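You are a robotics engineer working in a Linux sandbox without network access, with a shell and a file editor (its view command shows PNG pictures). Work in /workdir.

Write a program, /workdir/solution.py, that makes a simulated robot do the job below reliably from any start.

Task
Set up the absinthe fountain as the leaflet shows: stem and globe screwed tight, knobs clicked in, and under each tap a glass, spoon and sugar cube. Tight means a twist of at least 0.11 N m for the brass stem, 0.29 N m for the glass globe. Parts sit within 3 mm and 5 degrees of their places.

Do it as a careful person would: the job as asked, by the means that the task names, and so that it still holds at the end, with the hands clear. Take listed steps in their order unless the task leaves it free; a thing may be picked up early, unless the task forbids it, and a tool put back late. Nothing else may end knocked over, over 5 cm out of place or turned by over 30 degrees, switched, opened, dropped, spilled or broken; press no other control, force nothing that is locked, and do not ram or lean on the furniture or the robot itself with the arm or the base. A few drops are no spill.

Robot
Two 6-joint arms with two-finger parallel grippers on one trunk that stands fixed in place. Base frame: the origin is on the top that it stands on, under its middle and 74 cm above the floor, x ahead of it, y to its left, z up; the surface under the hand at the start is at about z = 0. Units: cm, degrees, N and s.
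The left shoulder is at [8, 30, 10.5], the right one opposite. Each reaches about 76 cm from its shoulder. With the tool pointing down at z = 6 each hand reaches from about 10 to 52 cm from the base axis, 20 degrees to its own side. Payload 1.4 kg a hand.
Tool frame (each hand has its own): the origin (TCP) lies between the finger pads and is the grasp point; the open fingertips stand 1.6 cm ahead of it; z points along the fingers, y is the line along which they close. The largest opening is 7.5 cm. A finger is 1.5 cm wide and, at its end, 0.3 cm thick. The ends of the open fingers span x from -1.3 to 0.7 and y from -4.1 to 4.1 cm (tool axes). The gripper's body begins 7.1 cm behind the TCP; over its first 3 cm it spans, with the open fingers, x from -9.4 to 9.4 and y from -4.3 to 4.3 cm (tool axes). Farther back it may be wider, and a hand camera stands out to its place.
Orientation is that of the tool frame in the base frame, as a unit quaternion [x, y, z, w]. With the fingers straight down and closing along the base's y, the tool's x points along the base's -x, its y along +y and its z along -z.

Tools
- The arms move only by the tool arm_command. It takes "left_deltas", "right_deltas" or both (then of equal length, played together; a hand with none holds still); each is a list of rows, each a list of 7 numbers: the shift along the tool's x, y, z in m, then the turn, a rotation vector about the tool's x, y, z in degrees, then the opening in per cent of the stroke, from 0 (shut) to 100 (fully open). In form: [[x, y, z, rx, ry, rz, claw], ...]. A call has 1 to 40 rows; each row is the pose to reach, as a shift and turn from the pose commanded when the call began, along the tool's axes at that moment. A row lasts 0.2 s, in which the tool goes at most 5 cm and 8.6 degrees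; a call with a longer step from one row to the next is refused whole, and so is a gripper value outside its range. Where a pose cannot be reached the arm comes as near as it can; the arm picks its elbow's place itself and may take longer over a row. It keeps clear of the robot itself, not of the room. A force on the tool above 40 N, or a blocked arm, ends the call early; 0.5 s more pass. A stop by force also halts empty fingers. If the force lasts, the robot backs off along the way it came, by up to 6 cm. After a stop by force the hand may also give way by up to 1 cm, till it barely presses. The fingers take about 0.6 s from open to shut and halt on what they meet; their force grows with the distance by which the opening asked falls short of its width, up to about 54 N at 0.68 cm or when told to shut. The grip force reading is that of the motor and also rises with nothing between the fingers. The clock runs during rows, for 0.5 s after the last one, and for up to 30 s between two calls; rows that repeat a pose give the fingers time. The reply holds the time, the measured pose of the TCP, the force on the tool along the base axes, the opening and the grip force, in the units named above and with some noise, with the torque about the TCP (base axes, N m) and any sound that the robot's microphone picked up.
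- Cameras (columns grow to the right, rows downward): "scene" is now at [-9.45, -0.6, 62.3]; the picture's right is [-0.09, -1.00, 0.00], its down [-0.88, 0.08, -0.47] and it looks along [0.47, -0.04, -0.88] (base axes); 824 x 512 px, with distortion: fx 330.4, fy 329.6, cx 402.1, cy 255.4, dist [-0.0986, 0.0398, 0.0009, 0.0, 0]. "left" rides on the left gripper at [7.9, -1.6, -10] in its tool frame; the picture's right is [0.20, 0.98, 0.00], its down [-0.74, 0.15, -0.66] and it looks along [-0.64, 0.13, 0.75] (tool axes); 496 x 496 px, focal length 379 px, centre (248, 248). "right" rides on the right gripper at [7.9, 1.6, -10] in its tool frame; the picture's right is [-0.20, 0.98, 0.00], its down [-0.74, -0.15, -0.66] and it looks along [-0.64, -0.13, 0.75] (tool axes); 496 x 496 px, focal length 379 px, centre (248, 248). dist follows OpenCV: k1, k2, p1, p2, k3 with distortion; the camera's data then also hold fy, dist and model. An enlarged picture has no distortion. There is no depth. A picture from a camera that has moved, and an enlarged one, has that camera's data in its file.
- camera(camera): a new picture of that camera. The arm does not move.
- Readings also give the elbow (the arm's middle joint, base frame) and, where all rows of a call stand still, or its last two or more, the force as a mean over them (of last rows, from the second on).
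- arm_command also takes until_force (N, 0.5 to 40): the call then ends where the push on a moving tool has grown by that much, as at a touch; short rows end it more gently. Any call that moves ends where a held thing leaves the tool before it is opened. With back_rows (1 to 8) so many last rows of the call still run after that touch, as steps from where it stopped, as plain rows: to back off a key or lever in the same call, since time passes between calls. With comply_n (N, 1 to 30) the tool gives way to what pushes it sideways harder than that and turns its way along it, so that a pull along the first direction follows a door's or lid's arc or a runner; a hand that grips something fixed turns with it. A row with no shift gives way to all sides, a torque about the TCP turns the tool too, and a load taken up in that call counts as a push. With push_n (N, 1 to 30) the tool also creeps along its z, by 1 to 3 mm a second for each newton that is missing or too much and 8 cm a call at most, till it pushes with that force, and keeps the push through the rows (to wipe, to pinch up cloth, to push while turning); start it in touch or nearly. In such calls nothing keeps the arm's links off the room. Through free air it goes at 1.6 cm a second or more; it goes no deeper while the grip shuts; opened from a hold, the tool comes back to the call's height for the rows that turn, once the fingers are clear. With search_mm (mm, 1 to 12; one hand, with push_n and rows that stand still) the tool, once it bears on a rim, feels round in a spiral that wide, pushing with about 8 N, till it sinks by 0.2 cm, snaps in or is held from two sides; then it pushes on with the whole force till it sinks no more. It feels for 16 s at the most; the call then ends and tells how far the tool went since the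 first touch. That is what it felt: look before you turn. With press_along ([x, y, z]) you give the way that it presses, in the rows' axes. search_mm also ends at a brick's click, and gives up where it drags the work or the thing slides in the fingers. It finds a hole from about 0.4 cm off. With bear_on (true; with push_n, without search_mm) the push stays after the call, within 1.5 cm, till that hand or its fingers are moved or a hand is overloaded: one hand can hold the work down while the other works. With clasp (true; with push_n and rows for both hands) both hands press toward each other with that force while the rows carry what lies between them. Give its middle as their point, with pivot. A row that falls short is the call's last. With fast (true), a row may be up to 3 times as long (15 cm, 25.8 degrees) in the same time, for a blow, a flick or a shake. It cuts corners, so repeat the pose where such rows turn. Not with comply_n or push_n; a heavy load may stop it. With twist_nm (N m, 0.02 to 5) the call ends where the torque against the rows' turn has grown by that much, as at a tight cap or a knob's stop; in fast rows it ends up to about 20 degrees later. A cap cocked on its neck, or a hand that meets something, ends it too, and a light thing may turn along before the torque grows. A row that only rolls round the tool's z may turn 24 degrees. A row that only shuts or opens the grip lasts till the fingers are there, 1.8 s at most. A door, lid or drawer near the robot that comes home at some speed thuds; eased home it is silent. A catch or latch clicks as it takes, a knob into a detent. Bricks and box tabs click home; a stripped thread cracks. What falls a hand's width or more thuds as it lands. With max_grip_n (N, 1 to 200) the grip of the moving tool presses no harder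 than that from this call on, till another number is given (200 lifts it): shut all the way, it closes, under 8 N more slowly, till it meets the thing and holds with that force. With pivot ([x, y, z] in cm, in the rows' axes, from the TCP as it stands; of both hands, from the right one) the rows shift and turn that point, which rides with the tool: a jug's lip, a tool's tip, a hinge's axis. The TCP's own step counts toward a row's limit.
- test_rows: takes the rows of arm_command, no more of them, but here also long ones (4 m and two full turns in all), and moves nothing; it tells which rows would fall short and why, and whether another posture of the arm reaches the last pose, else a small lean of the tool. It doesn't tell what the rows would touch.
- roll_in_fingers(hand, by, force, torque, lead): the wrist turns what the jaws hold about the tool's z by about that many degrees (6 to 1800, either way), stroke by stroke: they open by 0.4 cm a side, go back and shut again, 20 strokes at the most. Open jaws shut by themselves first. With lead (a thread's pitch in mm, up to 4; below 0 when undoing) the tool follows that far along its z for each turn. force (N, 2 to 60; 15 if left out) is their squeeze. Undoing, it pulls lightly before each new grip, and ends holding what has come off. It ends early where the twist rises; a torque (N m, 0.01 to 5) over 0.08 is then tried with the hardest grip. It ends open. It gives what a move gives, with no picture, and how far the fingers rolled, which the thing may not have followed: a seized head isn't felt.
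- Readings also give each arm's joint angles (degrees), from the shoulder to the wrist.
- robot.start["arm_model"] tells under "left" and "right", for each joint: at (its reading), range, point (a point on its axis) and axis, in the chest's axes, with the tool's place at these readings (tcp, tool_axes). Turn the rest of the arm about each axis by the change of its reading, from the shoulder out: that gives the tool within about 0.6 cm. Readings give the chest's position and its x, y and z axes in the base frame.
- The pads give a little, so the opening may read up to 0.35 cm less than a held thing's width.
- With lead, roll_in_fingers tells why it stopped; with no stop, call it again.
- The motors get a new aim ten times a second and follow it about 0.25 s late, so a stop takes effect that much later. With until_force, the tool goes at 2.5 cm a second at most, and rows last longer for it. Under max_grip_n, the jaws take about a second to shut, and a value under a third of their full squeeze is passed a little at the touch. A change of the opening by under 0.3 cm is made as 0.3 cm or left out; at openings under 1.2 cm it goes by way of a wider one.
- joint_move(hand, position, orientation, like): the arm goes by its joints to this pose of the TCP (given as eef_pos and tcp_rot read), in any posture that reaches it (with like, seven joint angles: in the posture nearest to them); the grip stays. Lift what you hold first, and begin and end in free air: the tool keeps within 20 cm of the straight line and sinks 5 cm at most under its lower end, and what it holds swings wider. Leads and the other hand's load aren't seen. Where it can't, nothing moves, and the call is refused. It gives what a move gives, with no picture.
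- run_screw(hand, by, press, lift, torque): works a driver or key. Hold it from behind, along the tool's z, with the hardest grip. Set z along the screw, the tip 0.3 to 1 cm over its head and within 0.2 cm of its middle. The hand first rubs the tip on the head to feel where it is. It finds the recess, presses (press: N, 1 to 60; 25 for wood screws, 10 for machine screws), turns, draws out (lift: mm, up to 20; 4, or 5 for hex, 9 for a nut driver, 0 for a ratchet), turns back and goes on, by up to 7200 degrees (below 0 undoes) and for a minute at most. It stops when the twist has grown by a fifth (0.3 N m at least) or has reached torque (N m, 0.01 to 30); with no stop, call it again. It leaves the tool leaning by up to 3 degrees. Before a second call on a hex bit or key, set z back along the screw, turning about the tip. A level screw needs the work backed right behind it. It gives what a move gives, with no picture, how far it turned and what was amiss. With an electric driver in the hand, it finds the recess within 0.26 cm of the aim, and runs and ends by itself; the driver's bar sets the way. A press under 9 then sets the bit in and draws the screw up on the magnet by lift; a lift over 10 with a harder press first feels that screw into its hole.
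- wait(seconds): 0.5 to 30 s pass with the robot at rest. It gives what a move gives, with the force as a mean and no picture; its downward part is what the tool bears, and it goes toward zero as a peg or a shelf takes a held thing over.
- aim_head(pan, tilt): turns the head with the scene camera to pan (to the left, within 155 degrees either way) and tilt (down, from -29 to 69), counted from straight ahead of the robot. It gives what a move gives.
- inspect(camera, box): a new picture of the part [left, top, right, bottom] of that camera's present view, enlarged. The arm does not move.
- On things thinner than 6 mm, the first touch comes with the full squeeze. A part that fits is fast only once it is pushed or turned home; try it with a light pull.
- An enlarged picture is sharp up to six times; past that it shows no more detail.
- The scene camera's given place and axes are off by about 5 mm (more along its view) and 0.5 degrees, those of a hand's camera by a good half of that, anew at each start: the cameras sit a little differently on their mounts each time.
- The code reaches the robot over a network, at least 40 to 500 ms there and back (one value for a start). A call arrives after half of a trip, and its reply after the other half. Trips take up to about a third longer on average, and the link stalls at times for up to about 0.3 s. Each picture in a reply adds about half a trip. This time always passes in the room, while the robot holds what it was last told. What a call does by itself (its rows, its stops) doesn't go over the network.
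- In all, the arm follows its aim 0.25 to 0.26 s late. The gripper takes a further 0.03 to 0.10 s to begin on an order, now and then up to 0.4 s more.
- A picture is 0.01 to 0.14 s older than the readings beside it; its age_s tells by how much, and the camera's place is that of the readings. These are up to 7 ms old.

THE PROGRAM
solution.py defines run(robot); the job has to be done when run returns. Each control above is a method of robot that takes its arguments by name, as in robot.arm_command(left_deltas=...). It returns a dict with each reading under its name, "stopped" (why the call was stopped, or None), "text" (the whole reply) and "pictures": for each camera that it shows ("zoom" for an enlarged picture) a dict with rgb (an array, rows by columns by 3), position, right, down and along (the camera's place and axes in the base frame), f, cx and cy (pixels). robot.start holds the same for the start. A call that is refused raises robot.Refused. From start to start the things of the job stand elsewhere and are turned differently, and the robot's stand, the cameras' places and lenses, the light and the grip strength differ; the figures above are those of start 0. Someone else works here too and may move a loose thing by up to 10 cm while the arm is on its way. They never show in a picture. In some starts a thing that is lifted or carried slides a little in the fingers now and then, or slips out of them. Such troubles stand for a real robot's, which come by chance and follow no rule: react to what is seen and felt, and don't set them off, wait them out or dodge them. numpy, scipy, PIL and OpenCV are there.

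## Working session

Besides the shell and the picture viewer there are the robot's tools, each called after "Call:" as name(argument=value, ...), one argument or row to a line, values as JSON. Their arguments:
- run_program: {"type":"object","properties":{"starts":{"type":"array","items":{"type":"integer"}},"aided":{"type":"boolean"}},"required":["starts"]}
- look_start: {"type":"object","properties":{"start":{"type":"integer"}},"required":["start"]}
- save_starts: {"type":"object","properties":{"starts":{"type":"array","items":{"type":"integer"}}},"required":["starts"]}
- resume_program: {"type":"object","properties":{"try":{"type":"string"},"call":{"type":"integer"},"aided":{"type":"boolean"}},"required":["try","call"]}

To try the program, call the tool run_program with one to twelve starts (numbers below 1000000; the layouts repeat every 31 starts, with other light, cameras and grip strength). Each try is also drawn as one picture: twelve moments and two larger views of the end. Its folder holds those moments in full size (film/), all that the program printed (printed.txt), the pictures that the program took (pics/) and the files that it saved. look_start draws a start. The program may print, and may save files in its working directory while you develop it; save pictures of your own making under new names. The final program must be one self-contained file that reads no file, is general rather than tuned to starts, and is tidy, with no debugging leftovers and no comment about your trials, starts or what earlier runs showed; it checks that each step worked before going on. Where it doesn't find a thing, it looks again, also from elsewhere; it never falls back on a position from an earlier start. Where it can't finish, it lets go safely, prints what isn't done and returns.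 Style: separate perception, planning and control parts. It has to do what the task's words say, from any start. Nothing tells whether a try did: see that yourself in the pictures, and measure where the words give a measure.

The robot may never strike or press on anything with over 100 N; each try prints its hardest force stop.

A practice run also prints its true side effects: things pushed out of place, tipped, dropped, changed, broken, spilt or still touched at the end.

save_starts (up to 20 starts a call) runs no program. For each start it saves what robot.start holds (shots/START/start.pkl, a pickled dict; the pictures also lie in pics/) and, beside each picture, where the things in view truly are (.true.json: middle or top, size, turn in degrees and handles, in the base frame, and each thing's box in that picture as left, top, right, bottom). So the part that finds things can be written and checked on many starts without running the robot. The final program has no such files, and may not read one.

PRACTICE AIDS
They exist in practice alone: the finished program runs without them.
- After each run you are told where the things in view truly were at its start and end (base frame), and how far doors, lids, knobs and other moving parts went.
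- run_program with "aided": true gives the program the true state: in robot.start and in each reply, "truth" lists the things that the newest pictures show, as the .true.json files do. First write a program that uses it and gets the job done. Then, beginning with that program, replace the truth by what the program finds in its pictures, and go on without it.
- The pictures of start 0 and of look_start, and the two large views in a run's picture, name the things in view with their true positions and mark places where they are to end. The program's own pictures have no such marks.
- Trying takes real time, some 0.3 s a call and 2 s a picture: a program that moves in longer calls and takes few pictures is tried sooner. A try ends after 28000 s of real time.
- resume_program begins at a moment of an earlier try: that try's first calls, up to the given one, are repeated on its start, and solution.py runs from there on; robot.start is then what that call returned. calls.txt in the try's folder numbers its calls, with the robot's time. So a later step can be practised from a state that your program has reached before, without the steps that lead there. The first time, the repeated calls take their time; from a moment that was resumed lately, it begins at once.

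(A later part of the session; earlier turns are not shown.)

```bash
cd /workdir && cat src/45_room.py
```

```text
# ------------------------------------------------------------------------------------------------
# Planning: clearance and paths
# ------------------------------------------------------------------------------------------------

TRAVEL_GAP = 1.5     # kept from everything on the way
FAR = 4.0            # clearances are not told apart beyond this
EFFORT = np.array([0.5, 0.5, 0.4, 0.25, 0.2, 0.12])   # cm that a degree of each joint may move the hand
POLE = Thing("pole", Frame(), Shape().solid(rod((0, 0, 0), (0, 0, 3), 6))
             .solid(np.vstack([rod((0, 0, 0), (0, 0, 30), 3.5), rod((-9, 0, 55), (-9, 0, 70), 9)])))


def fence(x, y):
    return Thing("fence", Frame(), Shape().solid(box_corners(x, y, (-10, 200))))


def flank(y):
    """Room for whatever may stand on the table between these limits: low things in front, a leaflet behind."""
    profile = (14, -10), (14, 10.5), (23, 14), (66, 28), (200, 28), (200, -10)
    return Thing("fence", Frame(), Shape().solid([(x, side, z) for x, z in profile for side in y]))


REACH = np.array([(-3, -105), (71, 105)])        # two corners of the area in which the arms work
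UNSEEN = flank((-200, 200))                      # where things may stand that are not found yet
TALL = ("glass", "globe")                        # parts that an arm could knock over
STANDING = Thing("fence", Frame(), Shape().solid(box_corners((14, 200), (-200, 200), (-10, 11.5))))   # room for them


def link_balls():
    rows = []
    for link, a, b, radius in LINKS:
        count = int(norm(np.subtract(b, a)) / radius) + 2
        rows.append((link, np.linspace(a, b, count), np.full(count, radius)))
    return rows


LINK_BALLS = link_balls()


def distances(things, points, radii, floor=0):
    """The least distance from each row of balls to the things and the table."""
    least = np.minimum((points[..., 2] - radii).min(-1) - floor, FAR)
    low, high = (points - radii[:, None]).min(1) - FAR, (points + radii[:, None]).max(1) + FAR
    for thing in things:
        corners = thing.corners()
        rows = np.flatnonzero(((low < corners.max(0)) & (high > corners.min(0))).all(1))
        if len(rows):
            local = apply(inverse(thing.pose), points[rows])
            outside = np.maximum(np.maximum(thing.shape.bounds[0] - local, local - thing.shape.bounds[1]), 0)
            boxed = norm(outside) - radii
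            row, ball = np.nonzero(boxed < least[rows, None].clip(0.01))
            found = thing.shape.distance(local[row, ball]) - radii[ball]
            np.minimum.at(least, rows[row], np.where(outside[row, ball].any(1),
                                                     np.maximum(found, boxed[row, ball]), found))
    return least


class Space:
    """The free space of one arm among things that stand still."""

    def __init__(self, arm, things):
        self.arm, self.things = arm, list(things) + [POLE]
        self.least_room = min(arm.room(arm.q) - 0.5, 0)

    def clearance(self, q, width, load=None):
        """For each posture, the least distance of the arm, at one or more openings, and of a load from anything."""
        q = np.atleast_2d(q)
        result = np.full(len(q), -9.0)
        good = self.arm.room(q) > self.least_room
        if not good.any():
            return result
        frames = self.arm.links(q[good])
        balls = [finger_balls(each) for each in np.unique(np.round(width, 1))] + [hand_balls(self.arm.side)]
        balls = np.vstack(balls + ([] if load is None else [np.column_stack([load, np.zeros(len(load))])]))
        hand, radii = apply(frames[-1], balls[:, :3]), balls[:, 3]
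        links = [apply(frames[link], centres) for link, centres, _ in LINK_BALLS]
        limbs = np.concatenate([links[0][:, 2:]] + links[1:], 1)
        limb_radii = np.concatenate([r for _, _, r in LINK_BALLS])[2:]
        from_shoulder = apply(inverse(frames[1]), hand)
        from_shoulder[..., 2] -= from_shoulder[..., 2].clip(0, UPPER_ARM[2])
        result[good] = np.min([distances(self.things + [self.arm.pedestal, self.arm.guard], hand, radii),
                               distances(self.things, limbs, limb_radii) - 0.5,
                               (norm(from_shoulder) - radii).min(1) - LINKS[0][3]], 0)
        for snag in self.arm.snags:
            result = np.minimum(result, norm((q - snag) * EFFORT) / 2 - 0.3)
        return result

    def shades(self, q, point, eye):
        """In which postures the arm hides a point from an eye."""
        frames, hand = self.arm.links(q), hand_balls(self.arm.side)
        centres = [apply(frames[-1], hand[:, :3])] + [apply(frames[link], c) for link, c, _ in LINK_BALLS]
        radii = np.concatenate([hand[:, 3]] + [r for _, _, r in LINK_BALLS])
        return (norm(np.cross(np.concatenate(centres, 1) - point, unit(eye - point))) < radii + 0.5).any(1)

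    def levelled(self, q, upright):
        """Postures near q in which a way given in the tool frame points straight up."""
        if upright is None:
            return q
        T = self.arm.tool(q)
        way = T[:, :3, :3] @ upright
        turn = unit(np.cross(way, UP)) * np.arccos(way[:, 2:].clip(-1, 1))
        T[:, :3, :3] = Rotation.from_rotvec(turn).as_matrix() @ T[:, :3, :3]
        return self.arm.solve(T)

    def leg(self, a, b, upright):
        """Postures from a to b, close enough together for a check."""
        share = np.linspace(0, 1, int(np.abs(b - a) @ EFFORT) + 3)[:, None]
        q = a + share * (b - a)
        level = self.levelled(q, upright)
        return level + (1 - share) * (a - level[0]) + share * (b - level[-1])

    def path(self, start, goal, width, load=None, upright=None):
        """Legs of postures that lead from start to goal, or None. Two trees grow till they meet."""
        random, ends = np.random.default_rng(0), np.array([start, goal])
        end_gaps, end_points = self.clearance(ends, width, load).clip(-1), self.arm.tool(ends)[:, :3, 3]

        def stretch(a, b):
            """The free beginning of the leg from a to b, and whether that is all of it."""
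            q = self.leg(a, b, upright)
            away = norm(self.arm.tool(q)[:, None, :3, 3] - end_points)
            needed = np.minimum((end_gaps - 0.15 + 0.25 * away).min(1), TRAVEL_GAP)
            free = (self.clearance(q[1:], width, load) >= needed[1:]) & (np.abs(np.diff(q, axis=0)).max(1) < 20)
            return (q, True) if free.all() else (q[:free.argmin() + 1], False)

        def nearest(tree, q):
            return tree[norm((np.array([branch[-1] for branch in tree]) - q) * EFFORT).argmin()]

        if stretch(start, goal)[1]:
            return [self.leg(start, goal, upright)]
        trees, routes = ([[start]], [[goal]]), []
        for turn in range(900):
            if len(routes) >= (4 if turn < 150 else 1):
                break
            tree, other = trees[turn % 2], trees[1 - turn % 2]
            targets = start + (random.random((12, 1)) * 1.6 - 0.3).clip(0, 1) * (goal - start)
            targets += random.normal(size=(12, 6)) * random.random((12, 1)) * [35, 25, 25, 35, 30, 30]
            targets[:, 1] -= 25 * random.random(12)
            targets = self.levelled(targets.clip(LOWER + 4, UPPER - 4), upright)
            target = targets[(self.clearance(targets, width, load) > TRAVEL_GAP + 1).argmax()]
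            branch = nearest(tree, target)
            q, whole = stretch(branch[-1], target)
            if not whole and (len(q) < 5 or not stretch(branch[-1], target := q[len(q) * 2 // 3])[1]):
                continue
            tree.append(branch + [target])
            for facing in (other[0], nearest(other, target)):
                if stretch(target, facing[-1])[1]:
                    routes.append((tree[-1] + facing[::-1])[::-1 if turn % 2 else 1])
                    break
        for route in routes:
            for i in range(len(route)):
                j = next((j for j in range(len(route) - 1, i + 1, -1) if stretch(route[i], route[j])[1]), i + 1)
                del route[i + 1:j]
        best = min(routes, key=lambda r: (norm(np.diff(r, axis=0) * EFFORT) + 6).sum(), default=None)
        return best and [self.leg(a, b, upright) for a, b in zip(best, best[1:])]
```

```bash
cd /workdir && cat exp/hj.py | head -200; cat lg.sh; cat build.py
```

```text
# ---- development harness ----
import pickle,os,time,sys,traceback,types
np.set_printoptions(precision=2,suppress=True,linewidth=200)
KIND={'marble base':'base','brass stem':'stem','brass crossarm':'crossarm','green tap knob':'knob','absinthe glass':'glass','glass globe':'globe','brass lid':'lid','slotted spoon':'spoon','sugar cube':'cube'}
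def log(*a,**k): print(f'[{SPY.n}]',*a,file=open('log.txt','a'),**k)
def say(*a): print(f'[{SPY.n}]',*a); log(*a)
class Spy:
    def __init__(s,robot): s.r=robot; s.start=robot.start; s.Refused=robot.Refused; s.n=0; s.truth=[]; s.last=robot.start; s.head=[]; s.base=None
    def __getattr__(s,name):
        if name.startswith('__'): raise AttributeError(name)
        def f(**k):
            s.n+=1; r=getattr(s.r,name)(**k); s.last=r
            if r.get('truth'):
                s.truth=r['truth']
                if k.get('camera')=='scene': s.head=r['truth']
                s.base=next((np.array(t['centre']) for t in s.truth if 'marble' in t['name']),s.base)
            if r.get('stopped'): log('stopped:',r['stopped'])
            x=[l for l in r.get('text','').split('\n') if l and not l.startswith(('left_','right_','left joints','right joints','stops so','chest','head','time','stopped'))]
            if x and name=='arm_command': log('NOTE',x)
            return r
        return f
def draw(view,things,others=()):
    im=view.rgb.copy()
    for th in things:
        t=Trace(view,th,list(others)+list(things),300)
        if len(t):
            for p,r in zip(view.project(t.points())[0]-.5,t.rim): cv2.circle(im,(int(p[0]*16),int(p[1]*16)),11,(0,255,255) if r else (255,0,255),-1,cv2.LINE_AA,4)
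    return im
_Fit=Fit; SPY=None; JOB=None
class Fit(_Fit):
    quiet=False
    def __init__(s,pairs,others=(),*a,**k):
        before={id(t):t.pose for _,t in pairs}; t0=time.process_time()
        super().__init__(pairs,others,*a,**k)
        if SPY is None or Fit.quiet or not pairs: return
        views=list({id(v):v for v,_ in pairs}.values()); os.makedirs('fits',exist_ok=True)
        if not os.path.exists(f'fits/{SPY.n:04d}.jpg'):
            ims=[draw(v,[t for w,t in pairs if w is v],s.others) for v in views[:3]]; h=max(i.shape[0] for i in ims)
            cv2.imwrite(f'fits/{SPY.n:04d}.jpg',np.hstack([np.pad(i,((0,h-i.shape[0]),(0,0),(0,0))) for i in ims])[...,::-1],[1,80])
        things=list({id(t):t for _,t in pairs}.values())
        log(f'   fit {time.process_time()-t0:.1f}s',*[f"{t.kind} {'/'.join('%.2f'%s.support(t,v) for v in views)} mv {gap(before[id(t)],t.pose)[0]:.2f},{gap(before[id(t)],t.pose)[1]:.1f};" for t in things],*[f'tool {to_twist(inverse(a.frame.expected)@a.frame.pose)*[1,1,1,57,57,57]}' for a in JOB.rig.arms if a.frame in s.frames])
_agreement=agreement
def agreement(views,thing,others):
    r=_agreement(views,thing,others); log(f'      agree {thing.kind} {r[0]:.2f} seen {r[1]:.2f}'); return r
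_revise=revise
def revise(views,thing,others,spread):
    p0=thing.pose; tr=truth_of(thing)
    if tr is not None and thing in others:
        os.makedirs('smp',exist_ok=True); keep=[(v.rgb,v._blurred,v._slopes) for v in views]
        for v in views: v.rgb,v._blurred,v._slopes=cv2.imencode('.jpg',v.rgb,[1,96,cv2.IMWRITE_JPEG_SAMPLING_FACTOR,cv2.IMWRITE_JPEG_SAMPLING_FACTOR_444])[1],{},{}
        class P(pickle.Pickler):
            def persistent_id(s,o): return next((k for k,v in SHAPES.items() if v is o),None) if isinstance(o,Shape) else None
        P(open(f'smp/{SPY.n:04d}_{others.index(thing):02d}_{thing.kind}.pkl','wb')).dump((views,thing,others,spread,tr,held(thing)))
        for v,k in zip(views,keep): v.rgb,v._blurred,v._slopes=k
    was,Fit.quiet=Fit.quiet,True; r=_revise(views,thing,others,spread); Fit.quiet=was; g=gap(p0,thing.pose)
    if held(thing) or g[0]>0 or r[0]<0.5: log(f'    revise {thing.kind} {r[0]:.2f} seen {r[1]:.2f}',f'MOVED {g[0]:.2f},{g[1]:.1f}' if g[0]>0 else '',f'est-true {thing.middle-tr}' if tr is not None else '',*[f'w {a.width}' for a in JOB.rig.arms if a.held is thing])
    return r
def held(thing): return any(a.held is thing for a in JOB.rig.arms)
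def truth_of(thing):
    c=[np.array(t['centre']) for t in SPY.truth+SPY.head if KIND.get(t['name'])==thing.kind and norm(t['centre']-thing.middle)<2.5]
    if not c or SPY.base is None: return None
    return c[0]+(JOB.base.position-SPY.base)*[1,1,0]
def wrap_method(cls,name,before=None,after=None):
    old=getattr(cls,name)
    def f(s,*a,**k):
        if before: before(s,*a,**k)
        r=old(s,*a,**k)
        if after: after(s,r,*a,**k)
        return r
    setattr(cls,name,f)
def brief(x):
    if isinstance(x,Thing): return f'{x.kind}{x.middle.round(1)}'
    if isinstance(x,Arm): return x.name
    if isinstance(x,Hold): return f'{x.arm.name} tilt {180-lean(x.grasp):.0f} at {x.grasp[:3,3].round(1)}'
    if isinstance(x,(int,float)): return f'{x:.2f}'
    if isinstance(x,Goal): return f'goal{x.pose[:3,3].round(1)}'
    return ''
for _n in 'measure abandon close_views calibrate reach take carry line_up lower feel_in let_go set_down swing click screw tighten park rise'.split():
    wrap_method(Hands,_n,lambda s,*a,_n=_n,**k: log(_n,*map(brief,a)))
def _ease(s,r,arm,q,*a,**k): log('      ease F',r.get(arm.name+'_mean force',r[arm.name+'_contact_force']),'M',r[arm.name+'_torque'],'tcp',arm.present()[:3,3],'yaw %.1f'%heading(arm.present()[:3,1]))
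wrap_method(Rig,'ease',None,_ease)
def _q(s,*a,**k): Fit.quiet=True
def _ex(s,r,thing,known,any_way): Fit.quiet=False; log(f'   cand {thing.kind} {r:.2f}',thing.middle.round(1))
wrap_method(Sight,'examine',_q,_ex)
def save(name):
    os.makedirs('ck',exist_ok=True); r=JOB.rig.robot; JOB.rig.robot=None; pickle.dump((SPY.n,JOB),open(f'ck/{name}.pkl','wb')); JOB.rig.robot=r
def _start(s,place): save(f'{SPY.n:04d}'); log('== PLACE',place and place.kind,f'cpu {time.process_time():.0f}')
wrap_method(Job,'find_all',_start)
wrap_method(Job,'look_again',lambda s: say('look again',s.scout.missing()),lambda s,r: say('still missing',s.scout.missing()))
def true_errors():
    b=[t for t in SPY.head if 'marble' in t['name']]
    if not b: return {}
    b=b[0]; yaw=b['yaw']+180*round(wrap(heading(JOB.base.pose[:3,0])-b['yaw'])/180); B=shift(*b['centre'][:2],0)@rot_z(yaw); out={}
    for p in JOB.places:
        want=apply(p.pose,SHAPES[p.kind].bounds.mean(0)*[0,1,1]); c=[(norm(apply(inverse(B),t['centre'])-want),i,t) for i,t in enumerate(SPY.head) if KIND.get(t['name'])==p.kind]
        if p.thing and c:
            t=min(c)[2]; out[p]=f"{(apply(inverse(B),t['centre'])-want).round(2)}"+(f"{wrap(t['yaw']-yaw,90):.1f}" if len(TURNS[p.kind])<5 else '')+f"t{t['tilt']:.0f}"
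    return out
def _rev(s,r,arm=None):
    tr=true_errors(); L=[]
    for p in s.places:
        if p.thing:
            c,P=p.carrier(s.base); m=SHAPES[p.kind].bounds.mean(0); d=apply(inverse(s.base.pose),apply(p.thing.pose,m))-apply(p.pose,m)
            L.append(f"{p.kind}{'' if p.done else '!'} {d.round(2)}{p.error(s.base)[1]:.1f}"+(f' TRUE {tr[p]}' if p in tr else ''))
    log('REVIEW',*L,sep='\n        ')
wrap_method(Job,'review',None,_rev)
wrap_method(Job,'examine',lambda s,p: say('examine',p.kind),lambda s,r,p: say('  ->',p.done,p.thing and np.round(p.error(s.base),2),true_errors().get(p)))
wrap_method(Hands,'shut_on',None,lambda s,r,t,h: log('   width',h.arm.width))
wrap_method(Job,'fill',None,lambda s,r,p: print(f'{p.kind}@{SPY.n}',end=' '))
def _rec(s,e,*a):
    tb=e.__traceback__; w=[]
    while tb: w+=[tb.tb_frame.f_code.co_name]*(tb.tb_frame.f_code.co_name!='f'); tb=tb.tb_next
    say('  ^ at','>'.join(w[1:])); log('SETBACK',e); save(f'{SPY.n:04d}x')
wrap_method(Job,'recover',_rec)
_m=types.ModuleType('sol'); sys.modules['sol']=_m
for _n,_v in list(globals().items()):
    if isinstance(_v,type) and _v.__module__==__name__: _v.__module__='sol'; setattr(_m,_v.__name__,_v)
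def run(robot):
    global SPY,JOB
    SPY=Spy(robot); t0=time.time()
    try:
        if robot.start['time_s']>0:
            SPY.n,JOB=pickle.load(open('/workdir/runs/'+open('/workdir/resume.txt').read().strip(),'rb')); JOB.rig.robot=SPY; JOB.rig._note(robot.start)
        else:
            JOB=Job(SPY); JOB.rig.park_both()
        JOB.run()
    except Exception as e:
        print('CRASH',''.join(traceback.format_exc().splitlines(True)[-7:])); log(traceback.format_exc()); save('crash')
    print(f'\nEND calls {SPY.n} real {time.time()-t0:.0f}s cpu {time.process_time():.0f}s sim {SPY.last.get("time_s")}')
_rows0=Rig.rows
def _rows(s,arm,postures,openings=None,touching=False,**k):
    free=arm.aim is None and not touching; q0=arm.q; r=_rows0(s,arm,postures,openings,touching,**k)
    if free:
        pickle.dump((SPY.n,arm.name,arm.held and arm.held.kind,arm.held and apply(arm.held.frame.pose,arm.held.shape.bounds.mean(0)),q0,np.array(postures),arm.q,r[arm.name+'_contact_force']),open('moves.pkl','ab'))
        off=arm.present()[:3,3]-arm.tool(postures[-1])[:3,3]
        if norm(off)>1: log('      OFF',off,'dq',(arm.q-postures[-1]).round(1),arm.held and arm.held.kind)
    return r
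Rig.rows=_rows
#!/bin/bash
# lg.sh run from to [pattern to drop]
awk -v a=$2 -v b=$3 '{ if (match($0,/^\[[0-9]+\]/)) n=substr($0,2,RLENGTH-2)+0; if (n>=a && n<=b) print }' runs/$1/log.txt | grep -v -E "${4:-cand|agree}" | cut -c1-${W:-200}
"""build.py [extra files]: solution.py = sources (+ development extras)"""
import glob,sys
open('/workdir/solution.py','w').write(''.join(open(f).read() for f in sorted(glob.glob('/workdir/src/[0-9]*.py'))+sys.argv[1:]))
```

```bash
cd /workdir && W=170 ./lg.sh 058_start55 895 935; echo; W=170 ./lg.sh 058_start25 272 288; echo; W=170 ./lg.sh 058_start25 640 668; echo;  W=170 ./lg.sh 058_start26 645 680
```

```text
[897]    width 5.02
[898] stopped: stopped in row 3 (right hand): the torque grew by the amount asked; the commanded pose is now the measured one
[901]    width 5.15
[901] tighten globe[31.5 21.9 25.4] right tilt 80 at [-0.3 -0.1 10.6]  0.50
[902]       ease F [1.5, 1.9, 5.8] M [-0.01, -0.08, 0.12] tcp [31.85 21.66 30.22] yaw -160.1
[903]       ease F [-4.7, -3.2, 0.3] M [0.19, -0.13, 0.15] tcp [31.88 21.68 30.22] yaw -160.4
[904]       ease F [4.7, 5.1, 7.9] M [0.07, -0.1, 0.18] tcp [31.88 21.67 30.25] yaw -161.0
[905]       ease F [0.5, 1.3, 6.4] M [0.04, -0.09, 0.16] tcp [31.92 21.68 30.17] yaw -162.0
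[906]       ease F [0.7, 1.8, 5.7] M [0.03, -0.06, 0.19] tcp [31.93 21.68 30.18] yaw -163.1
[907]       ease F [-1.0, -0.2, 5.2] M [0.19, -0.36, 0.17] tcp [31.94 21.72 30.17] yaw -163.8
[908]       ease F [-0.6, 0.9, 6.9] M [0.02, -0.09, 0.19] tcp [31.96 21.7  30.18] yaw -165.1
[909]       ease F [-0.5, 0.0, 5.9] M [0.15, -0.28, 0.19] tcp [31.97 21.72 30.19] yaw -166.2
[910]       ease F [-1.0, 1.5, 7.0] M [0.04, -0.16, 0.21] tcp [31.99 21.7  30.19] yaw -167.8
[911]       ease F [-2.0, 0.0, 6.5] M [0.09, -0.18, 0.24] tcp [32.01 21.71 30.18] yaw -169.8
[912]       ease F [-0.6, 1.4, 6.8] M [0.02, -0.16, 0.23] tcp [32.01 21.68 30.19] yaw -171.8
[913]       ease F [-1.5, 1.4, 5.6] M [0.06, -0.17, 0.28] tcp [32.02 21.67 30.2 ] yaw -174.2
[914]       ease F [-0.4, 1.5, 6.3] M [0.01, -0.16, 0.27] tcp [32.05 21.71 30.2 ] yaw -176.7
[915]       ease F [-2.1, 0.4, 6.1] M [0.13, -0.22, 0.26] tcp [32.1  21.82 30.19] yaw -179.6
[916]       ease F [-3.3, 2.1, 6.5] M [0.14, -0.17, 0.28] tcp [32.08 21.74 30.17] yaw 177.0
[917]       ease F [-1.6, 1.0, 5.7] M [0.13, -0.11, 0.42] tcp [32.06 21.69 30.19] yaw 173.8
[918]       ease F [-1.3, 2.8, 7.6] M [0.03, -0.1, 0.47] tcp [32.04 21.65 30.21] yaw 170.6
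[919] stopped: stopped in row 5 (right hand): the arm was blocked; the commanded pose is now the measured one
[919]   ^ at fill>screw>tighten>ease>_rows>rows
[919] SETBACK the right arm met something
[919] let_go right
[922]    fit 1.8s base 0.79 mv 0.04,0.3; stem 0.64 mv 0.04,0.3; glass 0.62 mv 0.08,0.4; glass 0.59 mv 0.11,0.3; spoon 0.71 mv 0.16,0.3; spoon 0.75 mv 0.10,0.3; cube 0.61 
[922]     revise stem 0.65 seen 0.57 MOVED 0.00,0.0 est-true [0.04 0.06 0.03]
[922]     revise glass 0.63 seen 0.78 MOVED 0.01,0.1 est-true [ 0.21 -0.03  0.04]
[922]     revise glass 0.60 seen 0.83 MOVED 0.00,0.0 est-true [0.04 0.1  0.03]
[922]     revise spoon 0.70 seen 0.83 MOVED 0.01,0.0 est-true [0.16 0.05 0.04]
[922]     revise spoon 0.76 seen 0.79 MOVED 0.01,0.0 est-true [ 0.14  0.12 -0.  ]
[922]     revise cube 0.59 seen 0.78 MOVED 0.01,0.0 est-true [ 0.18  0.04 -0.03]
[922]     revise cube 0.57 seen 1.00 MOVED 0.01,0.0 est-true [ 0.04  0.13 -0.03]
[922]     revise crossarm 0.74 seen 0.68 MOVED 0.01,0.0 est-true [0.06 0.08 0.23]
[922]     revise knob 0.67 seen 0.84 MOVED 0.02,0.1 est-true [0.08 0.1  0.28]
[922]     revise knob 0.73 seen 0.83 MOVED 0.04,0.0 est-true [-0.05  0.12  0.26]
[922]     revise globe 0.52 seen 0.81 MOVED 0.00,0.0 est-true [-0.04  0.12  0.33]
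[922] examine spoon
[922] close_views spoon[29.2 12.2 12.3] 
[922] park left
[924]    fit 1.4s base 0.76 mv 0.01,0.1; stem 0.74 mv 0.06,0.1; glass 0.69 mv 0.04,0.1; glass 0.70 mv 0.02,0.1; spoon 0.54 mv 0.04,0.1; cube 0.60 mv 0.03,0.2; cube 0.64 m
[927]    fit 0.9s base 0.82 mv 0.00,0.0; stem 0.80 mv 0.01,0.0; glass 0.69 mv 0.01,0.0; glass 0.79 mv 0.00,0.0; spoon 0.84 mv 0.01,0.1; cube 0.48 mv 0.02,0.3; cube 0.00 m
[928]    fit 3.5s base 0.74/0.62 mv 0.00,0.0; stem 0.77/0.78 mv 0.01,0.0; glass 0.70/0.71 mv 0.03,0.1; glass 0.65/0.00 mv 0.02,0.0; spoon 0.53/0.00 mv 0.01,0.0; cube 0.63
[928]     revise spoon 0.67 seen 1.55 MOVED 0.00,0.0 est-true [0.1  0.06 0.02]
[928]   -> False [0.35 1.78] [0.15 0.29 0.03]2.0t0
[928] examine globe
[928] close_views globe[31.5 21.9 25. ] 
[928] park left
[930]    fit 0.7s base 0.00 mv 0.00,0.1; stem 0.00 mv 0.01,0.0; glass 0.00 mv 0.03,0.1; glass 0.55 mv 0.03,0.1; spoon 0.00 mv 0.02,0.1; spoon 0.67 mv 0.01,0.1; cube 0.00 
[933]    fit 0.6s base 0.00 mv 0.00,0.1; stem 0.00 mv 0.00,0.1; glass 0.00 mv 0.01,0.1; glass 0.64 mv 0.02,0.1; spoon 0.00 mv 0.01,0.1; spoon 0.62 mv 0.02,0.1; cube 0.00 
[934]    fit 2.3s base 0.00/0.00 mv 0.00,0.1; stem 0.00/0.00 mv 0.00,0.1; glass 0.00/0.00 mv 0.00,0.1; glass 0.59/0.78 mv 0.00,0.1; spoon 0.00/0.00 mv 0.01,0.1; spoon 0.7
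[934]     revise globe 0.55 seen 2.00 MOVED 0.02,0.0 est-true [-0.01  0.05  0.14]
[934]   -> False [0.13 0.49] [ 0.    0.   -0.05]t0
[934]
        REVIEW
        stem [ 0.07 -0.03  0.03]0.3 TRUE [0.   0.   0.05]t0
        glass [-0.01 -0.12  0.  ]0.3 TRUE [-0.    0.07 -0.05]t0
        glass [ 0.11 -0.12 -0.02]0.2 TRUE [ 0.   -0.07 -0.05]t0
        spoon! [0.2  0.16 0.06]1.8 TRUE [0.15 0.29 0.03]2.0t0
        spoon [0.14 0.07 0.03]0.5 TRUE [0.05 0.15 0.03]0.0t0
        cube [0.13 0.1  0.02]0.2 TRUE [0.1  0.27 0.03]0.0t0
        cube [0.14 0.13 0.  ]1.6 TRUE [0.   0.13 0.03]0.0t0
        crossarm [0.08 0.01 0.1 ]0.4 TRUE [ 0.    0.1  -0.05]0.0t0
        knob [ 0.08 -0.04  0.16]0.0 TRUE [-0.    0.03 -0.05]t0
        knob [0.09 0.06 0.11]0.0 TRUE [ 0.    0.07 -0.05]t0
        globe! [ 0.08 -0.01  0.11]0.5 TRUE [ 0.    0.   -0.05]t0
[934] == PLACE spoon cpu 368
[934] park left
[934] take spoon[29.2 12.1 12.3] right tilt 24 at [-0.  -7.2  0.8] 0.60 
[934] reach spoon[29.2 12.1 12.3] right tilt 24 at [-0.  -7.2  0.8] 

[275]    width 0.9
[279]    fit 0.2s spoon 0.82 mv 0.19,0.1;
[279]    fit 0.3s spoon 0.78/0.82 mv 0.15,0.4; tool [ 0.08  0.13 -0.06 -0.12  0.04  0.07]
[279]     revise spoon 0.80 seen 1.54  est-true [0.17 0.02 0.11] w 0.9
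[279] carry right goal[13.2 11.9 12.2]
[281] line_up right goal[13.2 11.9 12.2] 0.70 
[283]    fit 0.1s spoon 0.66 mv 0.96,6.5;
[283]     revise spoon 0.68 seen 0.60  est-true [-0.36 -0.34  0.13] w 0.9
[283]    fit 0.6s base 0.73/0.00 mv 0.00,0.0; stem 0.65/0.00 mv 0.00,0.0; glass 0.71/0.00 mv 0.03,0.0; spoon 0.66/0.73 mv 0.24,2.0; tool [-0.11 -0.11 -0.05  0.08 -0.03  0
[283]     revise spoon 0.70 seen 1.39  est-true [-0.12 -0.15  0.13] w 0.9
[283]   ^ at fill>insert>line_up>glide>line
[283] SETBACK a straight move is out of reach
[283] rise right 3.00
[286]    fit 0.2s spoon 0.74 mv 0.16,1.7;
[286]    fit 0.3s spoon 0.67/0.74 mv 0.12,2.0; tool [-0.02 -0.07 -0.05  0.08  0.02 -0.02]
[286]     revise spoon 0.70 seen 1.40  est-true [-0.1  -0.14  0.2 ] w 0.9
[286] == PLACE spoon cpu 158
[286] carry right goal[33.9 -7.7  1.6]
[287] set_down right goal[33.9 -7.7  1.6]
[287] line_up right goal[33.9 -7.7  1.6] 0.70  0.40

[640]    width 5.08
[644]    fit 0.2s globe 0.59 mv 0.03,0.9;
[644]    fit 0.6s globe 0.54/0.51 mv 0.75,4.8; tool [ 0.   -0.01 -0.01  0.04  0.14 -0.05]
[644]     revise globe 0.53 seen 0.97  est-true [-0.22  0.73 -0.03] w 5.08
[644] carry left goal[22.8 10.1 19.6]
[645] line_up left goal[22.8 10.1 19.6] 1.15 
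[649]    fit 0.2s globe 0.59 mv 0.49,2.3;
[649]     revise globe 0.62 seen 0.55  est-true [ 0.61 -0.99 -0.08] w 5.0
[649]    fit 0.7s base 0.63/0.00 mv 0.01,0.1; stem 0.00/0.00 mv 0.01,0.1; crossarm 0.68/0.00 mv 0.02,0.1; globe 0.00/0.66 mv 0.04,0.3; tool [ 0. -0.  0.  0.  0.  0.]
[649]     revise globe 0.38 seen 1.32  est-true [ 0.58 -0.94 -0.08] w 5.0
[656]    fit 0.2s globe 0.65 mv 0.05,0.5;
[656]    fit 0.7s base 0.61/0.00 mv 0.00,0.0; stem 0.00/0.00 mv 0.00,0.0; crossarm 0.64/0.00 mv 0.00,0.0; globe 0.00/0.65 mv 0.05,0.4; tool [ 0.  0.  0.  0. -0.  0.]
[656]     revise globe 0.38 seen 1.32  est-true [ 0.4  -0.99 -0.13] w 5.0
[656] feel_in left goal[22.8 10.  19.5] 0.75 0.25
[662]   ^ at fill>insert>feel_in
[662] SETBACK the globe did not go in
[663]       ease F [-2.4, 0.8, -6.3] M [-0.03, -0.05, 0.03] tcp [22.48 10.37 31.36] yaw 19.7
[663] rise left 3.00
[666]    fit 0.3s globe 0.65 mv 0.10,0.2;
[666]    fit 0.6s globe 0.00/0.00 mv 0.00,0.0; tool [ 0.  0.  0. -0.  0.  0.]
[666]     revise globe 0.38 seen 1.34  est-true [ 0.49 -1.05 -0.16] w 5.0
[666] == PLACE globe cpu 296
[666] carry left goal[22.8 10.  19.5]
[667] line_up left goal[22.8 10.  19.5] 1.15 

[647]    fit 0.6s base 0.78/0.00 mv 0.00,0.1; stem 0.66/0.72 mv 0.01,0.1; crossarm 0.64/0.78 mv 0.03,0.8; tool [ 0.    0.08  0.04  0.3  -0.02  0.04]
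[650]    fit 0.8s base 0.77/0.00 mv 0.00,0.0; stem 0.65/0.72 mv 0.00,0.0; crossarm 0.65/0.78 mv 0.02,0.3; tool [0.03 0.08 0.03 0.23 0.01 0.08]
[650] let_go left
[654]    fit 2.4s base 0.81/0.00 mv 0.02,0.3; stem 0.51/0.71 mv 0.03,0.3; glass 0.68/0.00 mv 0.03,0.3; glass 0.57/0.00 mv 0.03,0.3; spoon 0.80/0.80 mv 0.06,0.3; spoon 0.6
[654]     revise stem 0.57 seen 0.44 MOVED 0.00,0.0 est-true [-0.02  0.03 -0.04]
[654]     revise glass 0.68 seen 0.85 MOVED 0.00,0.0 est-true [-0.    0.01  0.04]
[654]     revise glass 0.55 seen 0.59 MOVED 0.01,0.0 est-true [0.07 0.06 0.04]
[654]     revise spoon 0.76 seen 1.13 MOVED 0.01,0.0 est-true [ 0.01 -0.   -0.01]
[654]     revise spoon 0.62 seen 0.39 MOVED 0.00,0.0 est-true [-0.    0.01  0.01]
[654]     revise cube 0.65 seen 1.71 MOVED 0.02,0.1 est-true [-0.02  0.   -0.02]
[654]     revise cube 0.49 seen 0.94 MOVED 0.06,0.2 est-true [ 0.01 -0.02 -0.02]
[654]     revise crossarm 0.67 seen 0.78 MOVED 0.01,0.1 est-true [0.09 0.06 0.03]
[654]     revise knob 0.74 seen 1.71 MOVED 0.01,0.0 est-true [0.07 0.04 0.05]
[654]     revise knob 0.00 seen 0.00 MOVED 0.02,0.1 est-true [-0.01  0.    0.  ]
[654]
        REVIEW
        stem [0.02 0.02 0.01]0.2 TRUE [0.   0.   0.05]t0
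        glass [ 0.08 -0.1  -0.  ]0.1 TRUE [ 0.08 -0.19 -0.05]t0
        glass [ 0.    0.05 -0.01]0.1 TRUE [-0.08  0.19 -0.05]t0
        spoon [ 0.01 -0.14  0.03]0.2 TRUE [ 0.04 -0.22  0.03]0.0t0
        spoon [-0.1  -0.02  0.04]1.3 TRUE [-0.09  0.06  0.03]0.0t0
        cube [-0.06 -0.03  0.  ]1.2 TRUE [-0.05 -0.12  0.03]0.0t0
        cube [-0.07 -0.01  0.01]1.1 TRUE [-0.05  0.09  0.03]0.0t0
        crossarm [-0.03  0.01 -0.02]0.3 TRUE [-0.12  0.07 -0.05]0.0t0
        knob [-0.03  0.04 -0.  ]0.0 TRUE [-0.1   0.01 -0.05]t0
        knob [-0.02  0.01 -0.05]0.0 TRUE [-0.03  0.06 -0.05]t0
[654] == PLACE globe cpu 235
[655] park left
[656] take globe[37.5 13.3  5.6] right tilt 60 at [-0.2 -0.4 10.8]
[656] reach globe[37.5 13.3  5.6] right tilt 60 at [-0.2 -0.4 10.8] 
[659]    fit 0.8s globe 0.53/0.54 mv 0.09,1.4; tool [ 0.2  -0.12  0.14  0.07 -0.07  0.1 ]
[659]   ^ at fill>insert>bring>take>reach
[659] SETBACK the globe is not where it was
[659] == PLACE globe cpu 237
[659] look again ['globe']
[661]     revise globe 0.32 seen 0.68  est-true [ 1.11  0.36 -0.87]
[661]     revise globe 0.32 seen 0.75  est-true [ 1.09  0.13 -0.87]
[661]     revise globe 0.35 seen 0.78  est-true [ 1.1   0.32 -0.88]
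[661] measure globe[37.5 13.3  5.6]
[661] park right
[662]       OFF [ 0.74  0.64 -0.52] dq [ 1.4  0.3  0.8 -0.3 -0.3 -0.9] None
[665]    fit 1.0s globe 0.55/0.52 mv 0.03,1.7; tool [-0.06  0.02  0.01  0.11 -0.11 -0.06]
[668]    fit 0.4s globe 0.00/0.00 mv 0.00,0.0; tool [ 0.  0.  0.  0. -0. -0.]
[668]    fit 0.5s globe 0.52/0.52/0.47 mv 0.05,6.8;
[668]    fit 0.3s globe 0.38/0.27/0.00 mv 0.33,0.1;
[668]    fit 0.4s globe 0.34/0.31/0.27 mv 1.03,5.9;
[668]    fit 0.4s globe 0.36/0.30/0.26 mv 1.32,8.5;
[668]    fit 0.3s globe 0.37/0.27/0.28 mv 0.39,2.6;
[668]    fit 0.3s globe 0.34/0.00/0.36 mv 0.94,0.5;
[668]    fit 0.4s globe 0.33/0.00/0.41 mv 1.04,4.1;
[668]    fit 0.4s globe 0.39/0.36/0.29 mv 1.10,6.5;
[668]    fit 0.4s globe 0.33/0.30/0.27 mv 1.03,4.7;
[668]    fit 0.4s globe 0.28/0.33/0.00 mv 1.17,8.4;
[668]    fit 0.3s globe 0.36/0.30/0.00 mv 0.71,1.6;
[668]    fit 0.4s globe 0.34/0.32/0.27 mv 0.77,2.9;
[668]    fit 0.3s globe 0.36/0.33/0.00 mv 0.30,8.2;
[668]    fit 0.4s globe 0.36/0.28/0.31 mv 0.32,3.4;
[668]    fit 0.3s globe 0.39/0.27/0.00 mv 0.76,1.5;
[668]    fit 0.3s globe 0.36/0.26/0.00 mv 0.86,4.1;
[668]    fit 0.3s globe 0.42/0.33/0.00 mv 0.42,8.9;
[668]    fit 0.3s globe 0.39/0.30/0.27 mv 0.83,3.1;
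[668]    fit 0.3s globe 0.33/0.26/0.35 mv 0.37,6.4;
[668]    fit 0.3s globe 0.40/0.30/0.41 mv 0.58,0.1;
[668]    fit 0.3s globe 0.40/0.34/0.37 mv 1.12,6.7;
[668]    fit 0.3s globe 0.35/0.28/0.28 mv 0.63,0.4;
[668]    fit 0.3s globe 0.29/0.29/0.00 mv 0.70,10.8;
[668]    fit 0.3s globe 0.35/0.29/0.24 mv 1.27,12.0;
[668]    fit 0.3s globe 0.33/0.28/0.00 mv 0.94,7.7;
[668]    fit 0.3s globe 0.32/0.32/0.28 mv 0.31,4.8;
[668]    fit 0.3s globe 0.34/0.31/0.25 mv 0.44,3.8;
[668]    fit 0.3s globe 0.33/0.29/0.31 mv 0.68,1.3;
[668]     revise globe 0.51 seen 2.44 MOVED 0.92,1.2 est-true [ 0.55  0.22 -0.72]
[668] still missing []
[669] park right
[669] take globe[37.9 13.4  4.9] left tilt 60 at [-0.4  0.2 10.8]
[669] reach globe[37.9 13.4  4.9] left tilt 60 at [-0.4  0.2 10.8] 
[672]    fit 0.6s globe 0.39/0.00 mv 0.06,1.3; tool [ 0.  0.  0. -0. -0.  0.]
[672]   ^ at fill>insert>bring>take>reach
[672] SETBACK the globe is not where it was
[672] == PLACE globe cpu 258
[672] look again ['globe']
[674]     revise globe 0.20 seen 0.39  est-true [-1.64  0.55 -0.85]
[675]     revise globe 0.15 seen 1.00  
[676]     revise globe 0.04 seen 0.62  
[676] rise left 
[677] park left
[678] rise right 
[678] park right
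[680]     revise globe 0.36 seen 0.48  est-true [ 0.75  0.41 -0.85]
[680]     revise globe 0.16 seen 0.44  est-true [ 0.91  0.42 -0.85]
```

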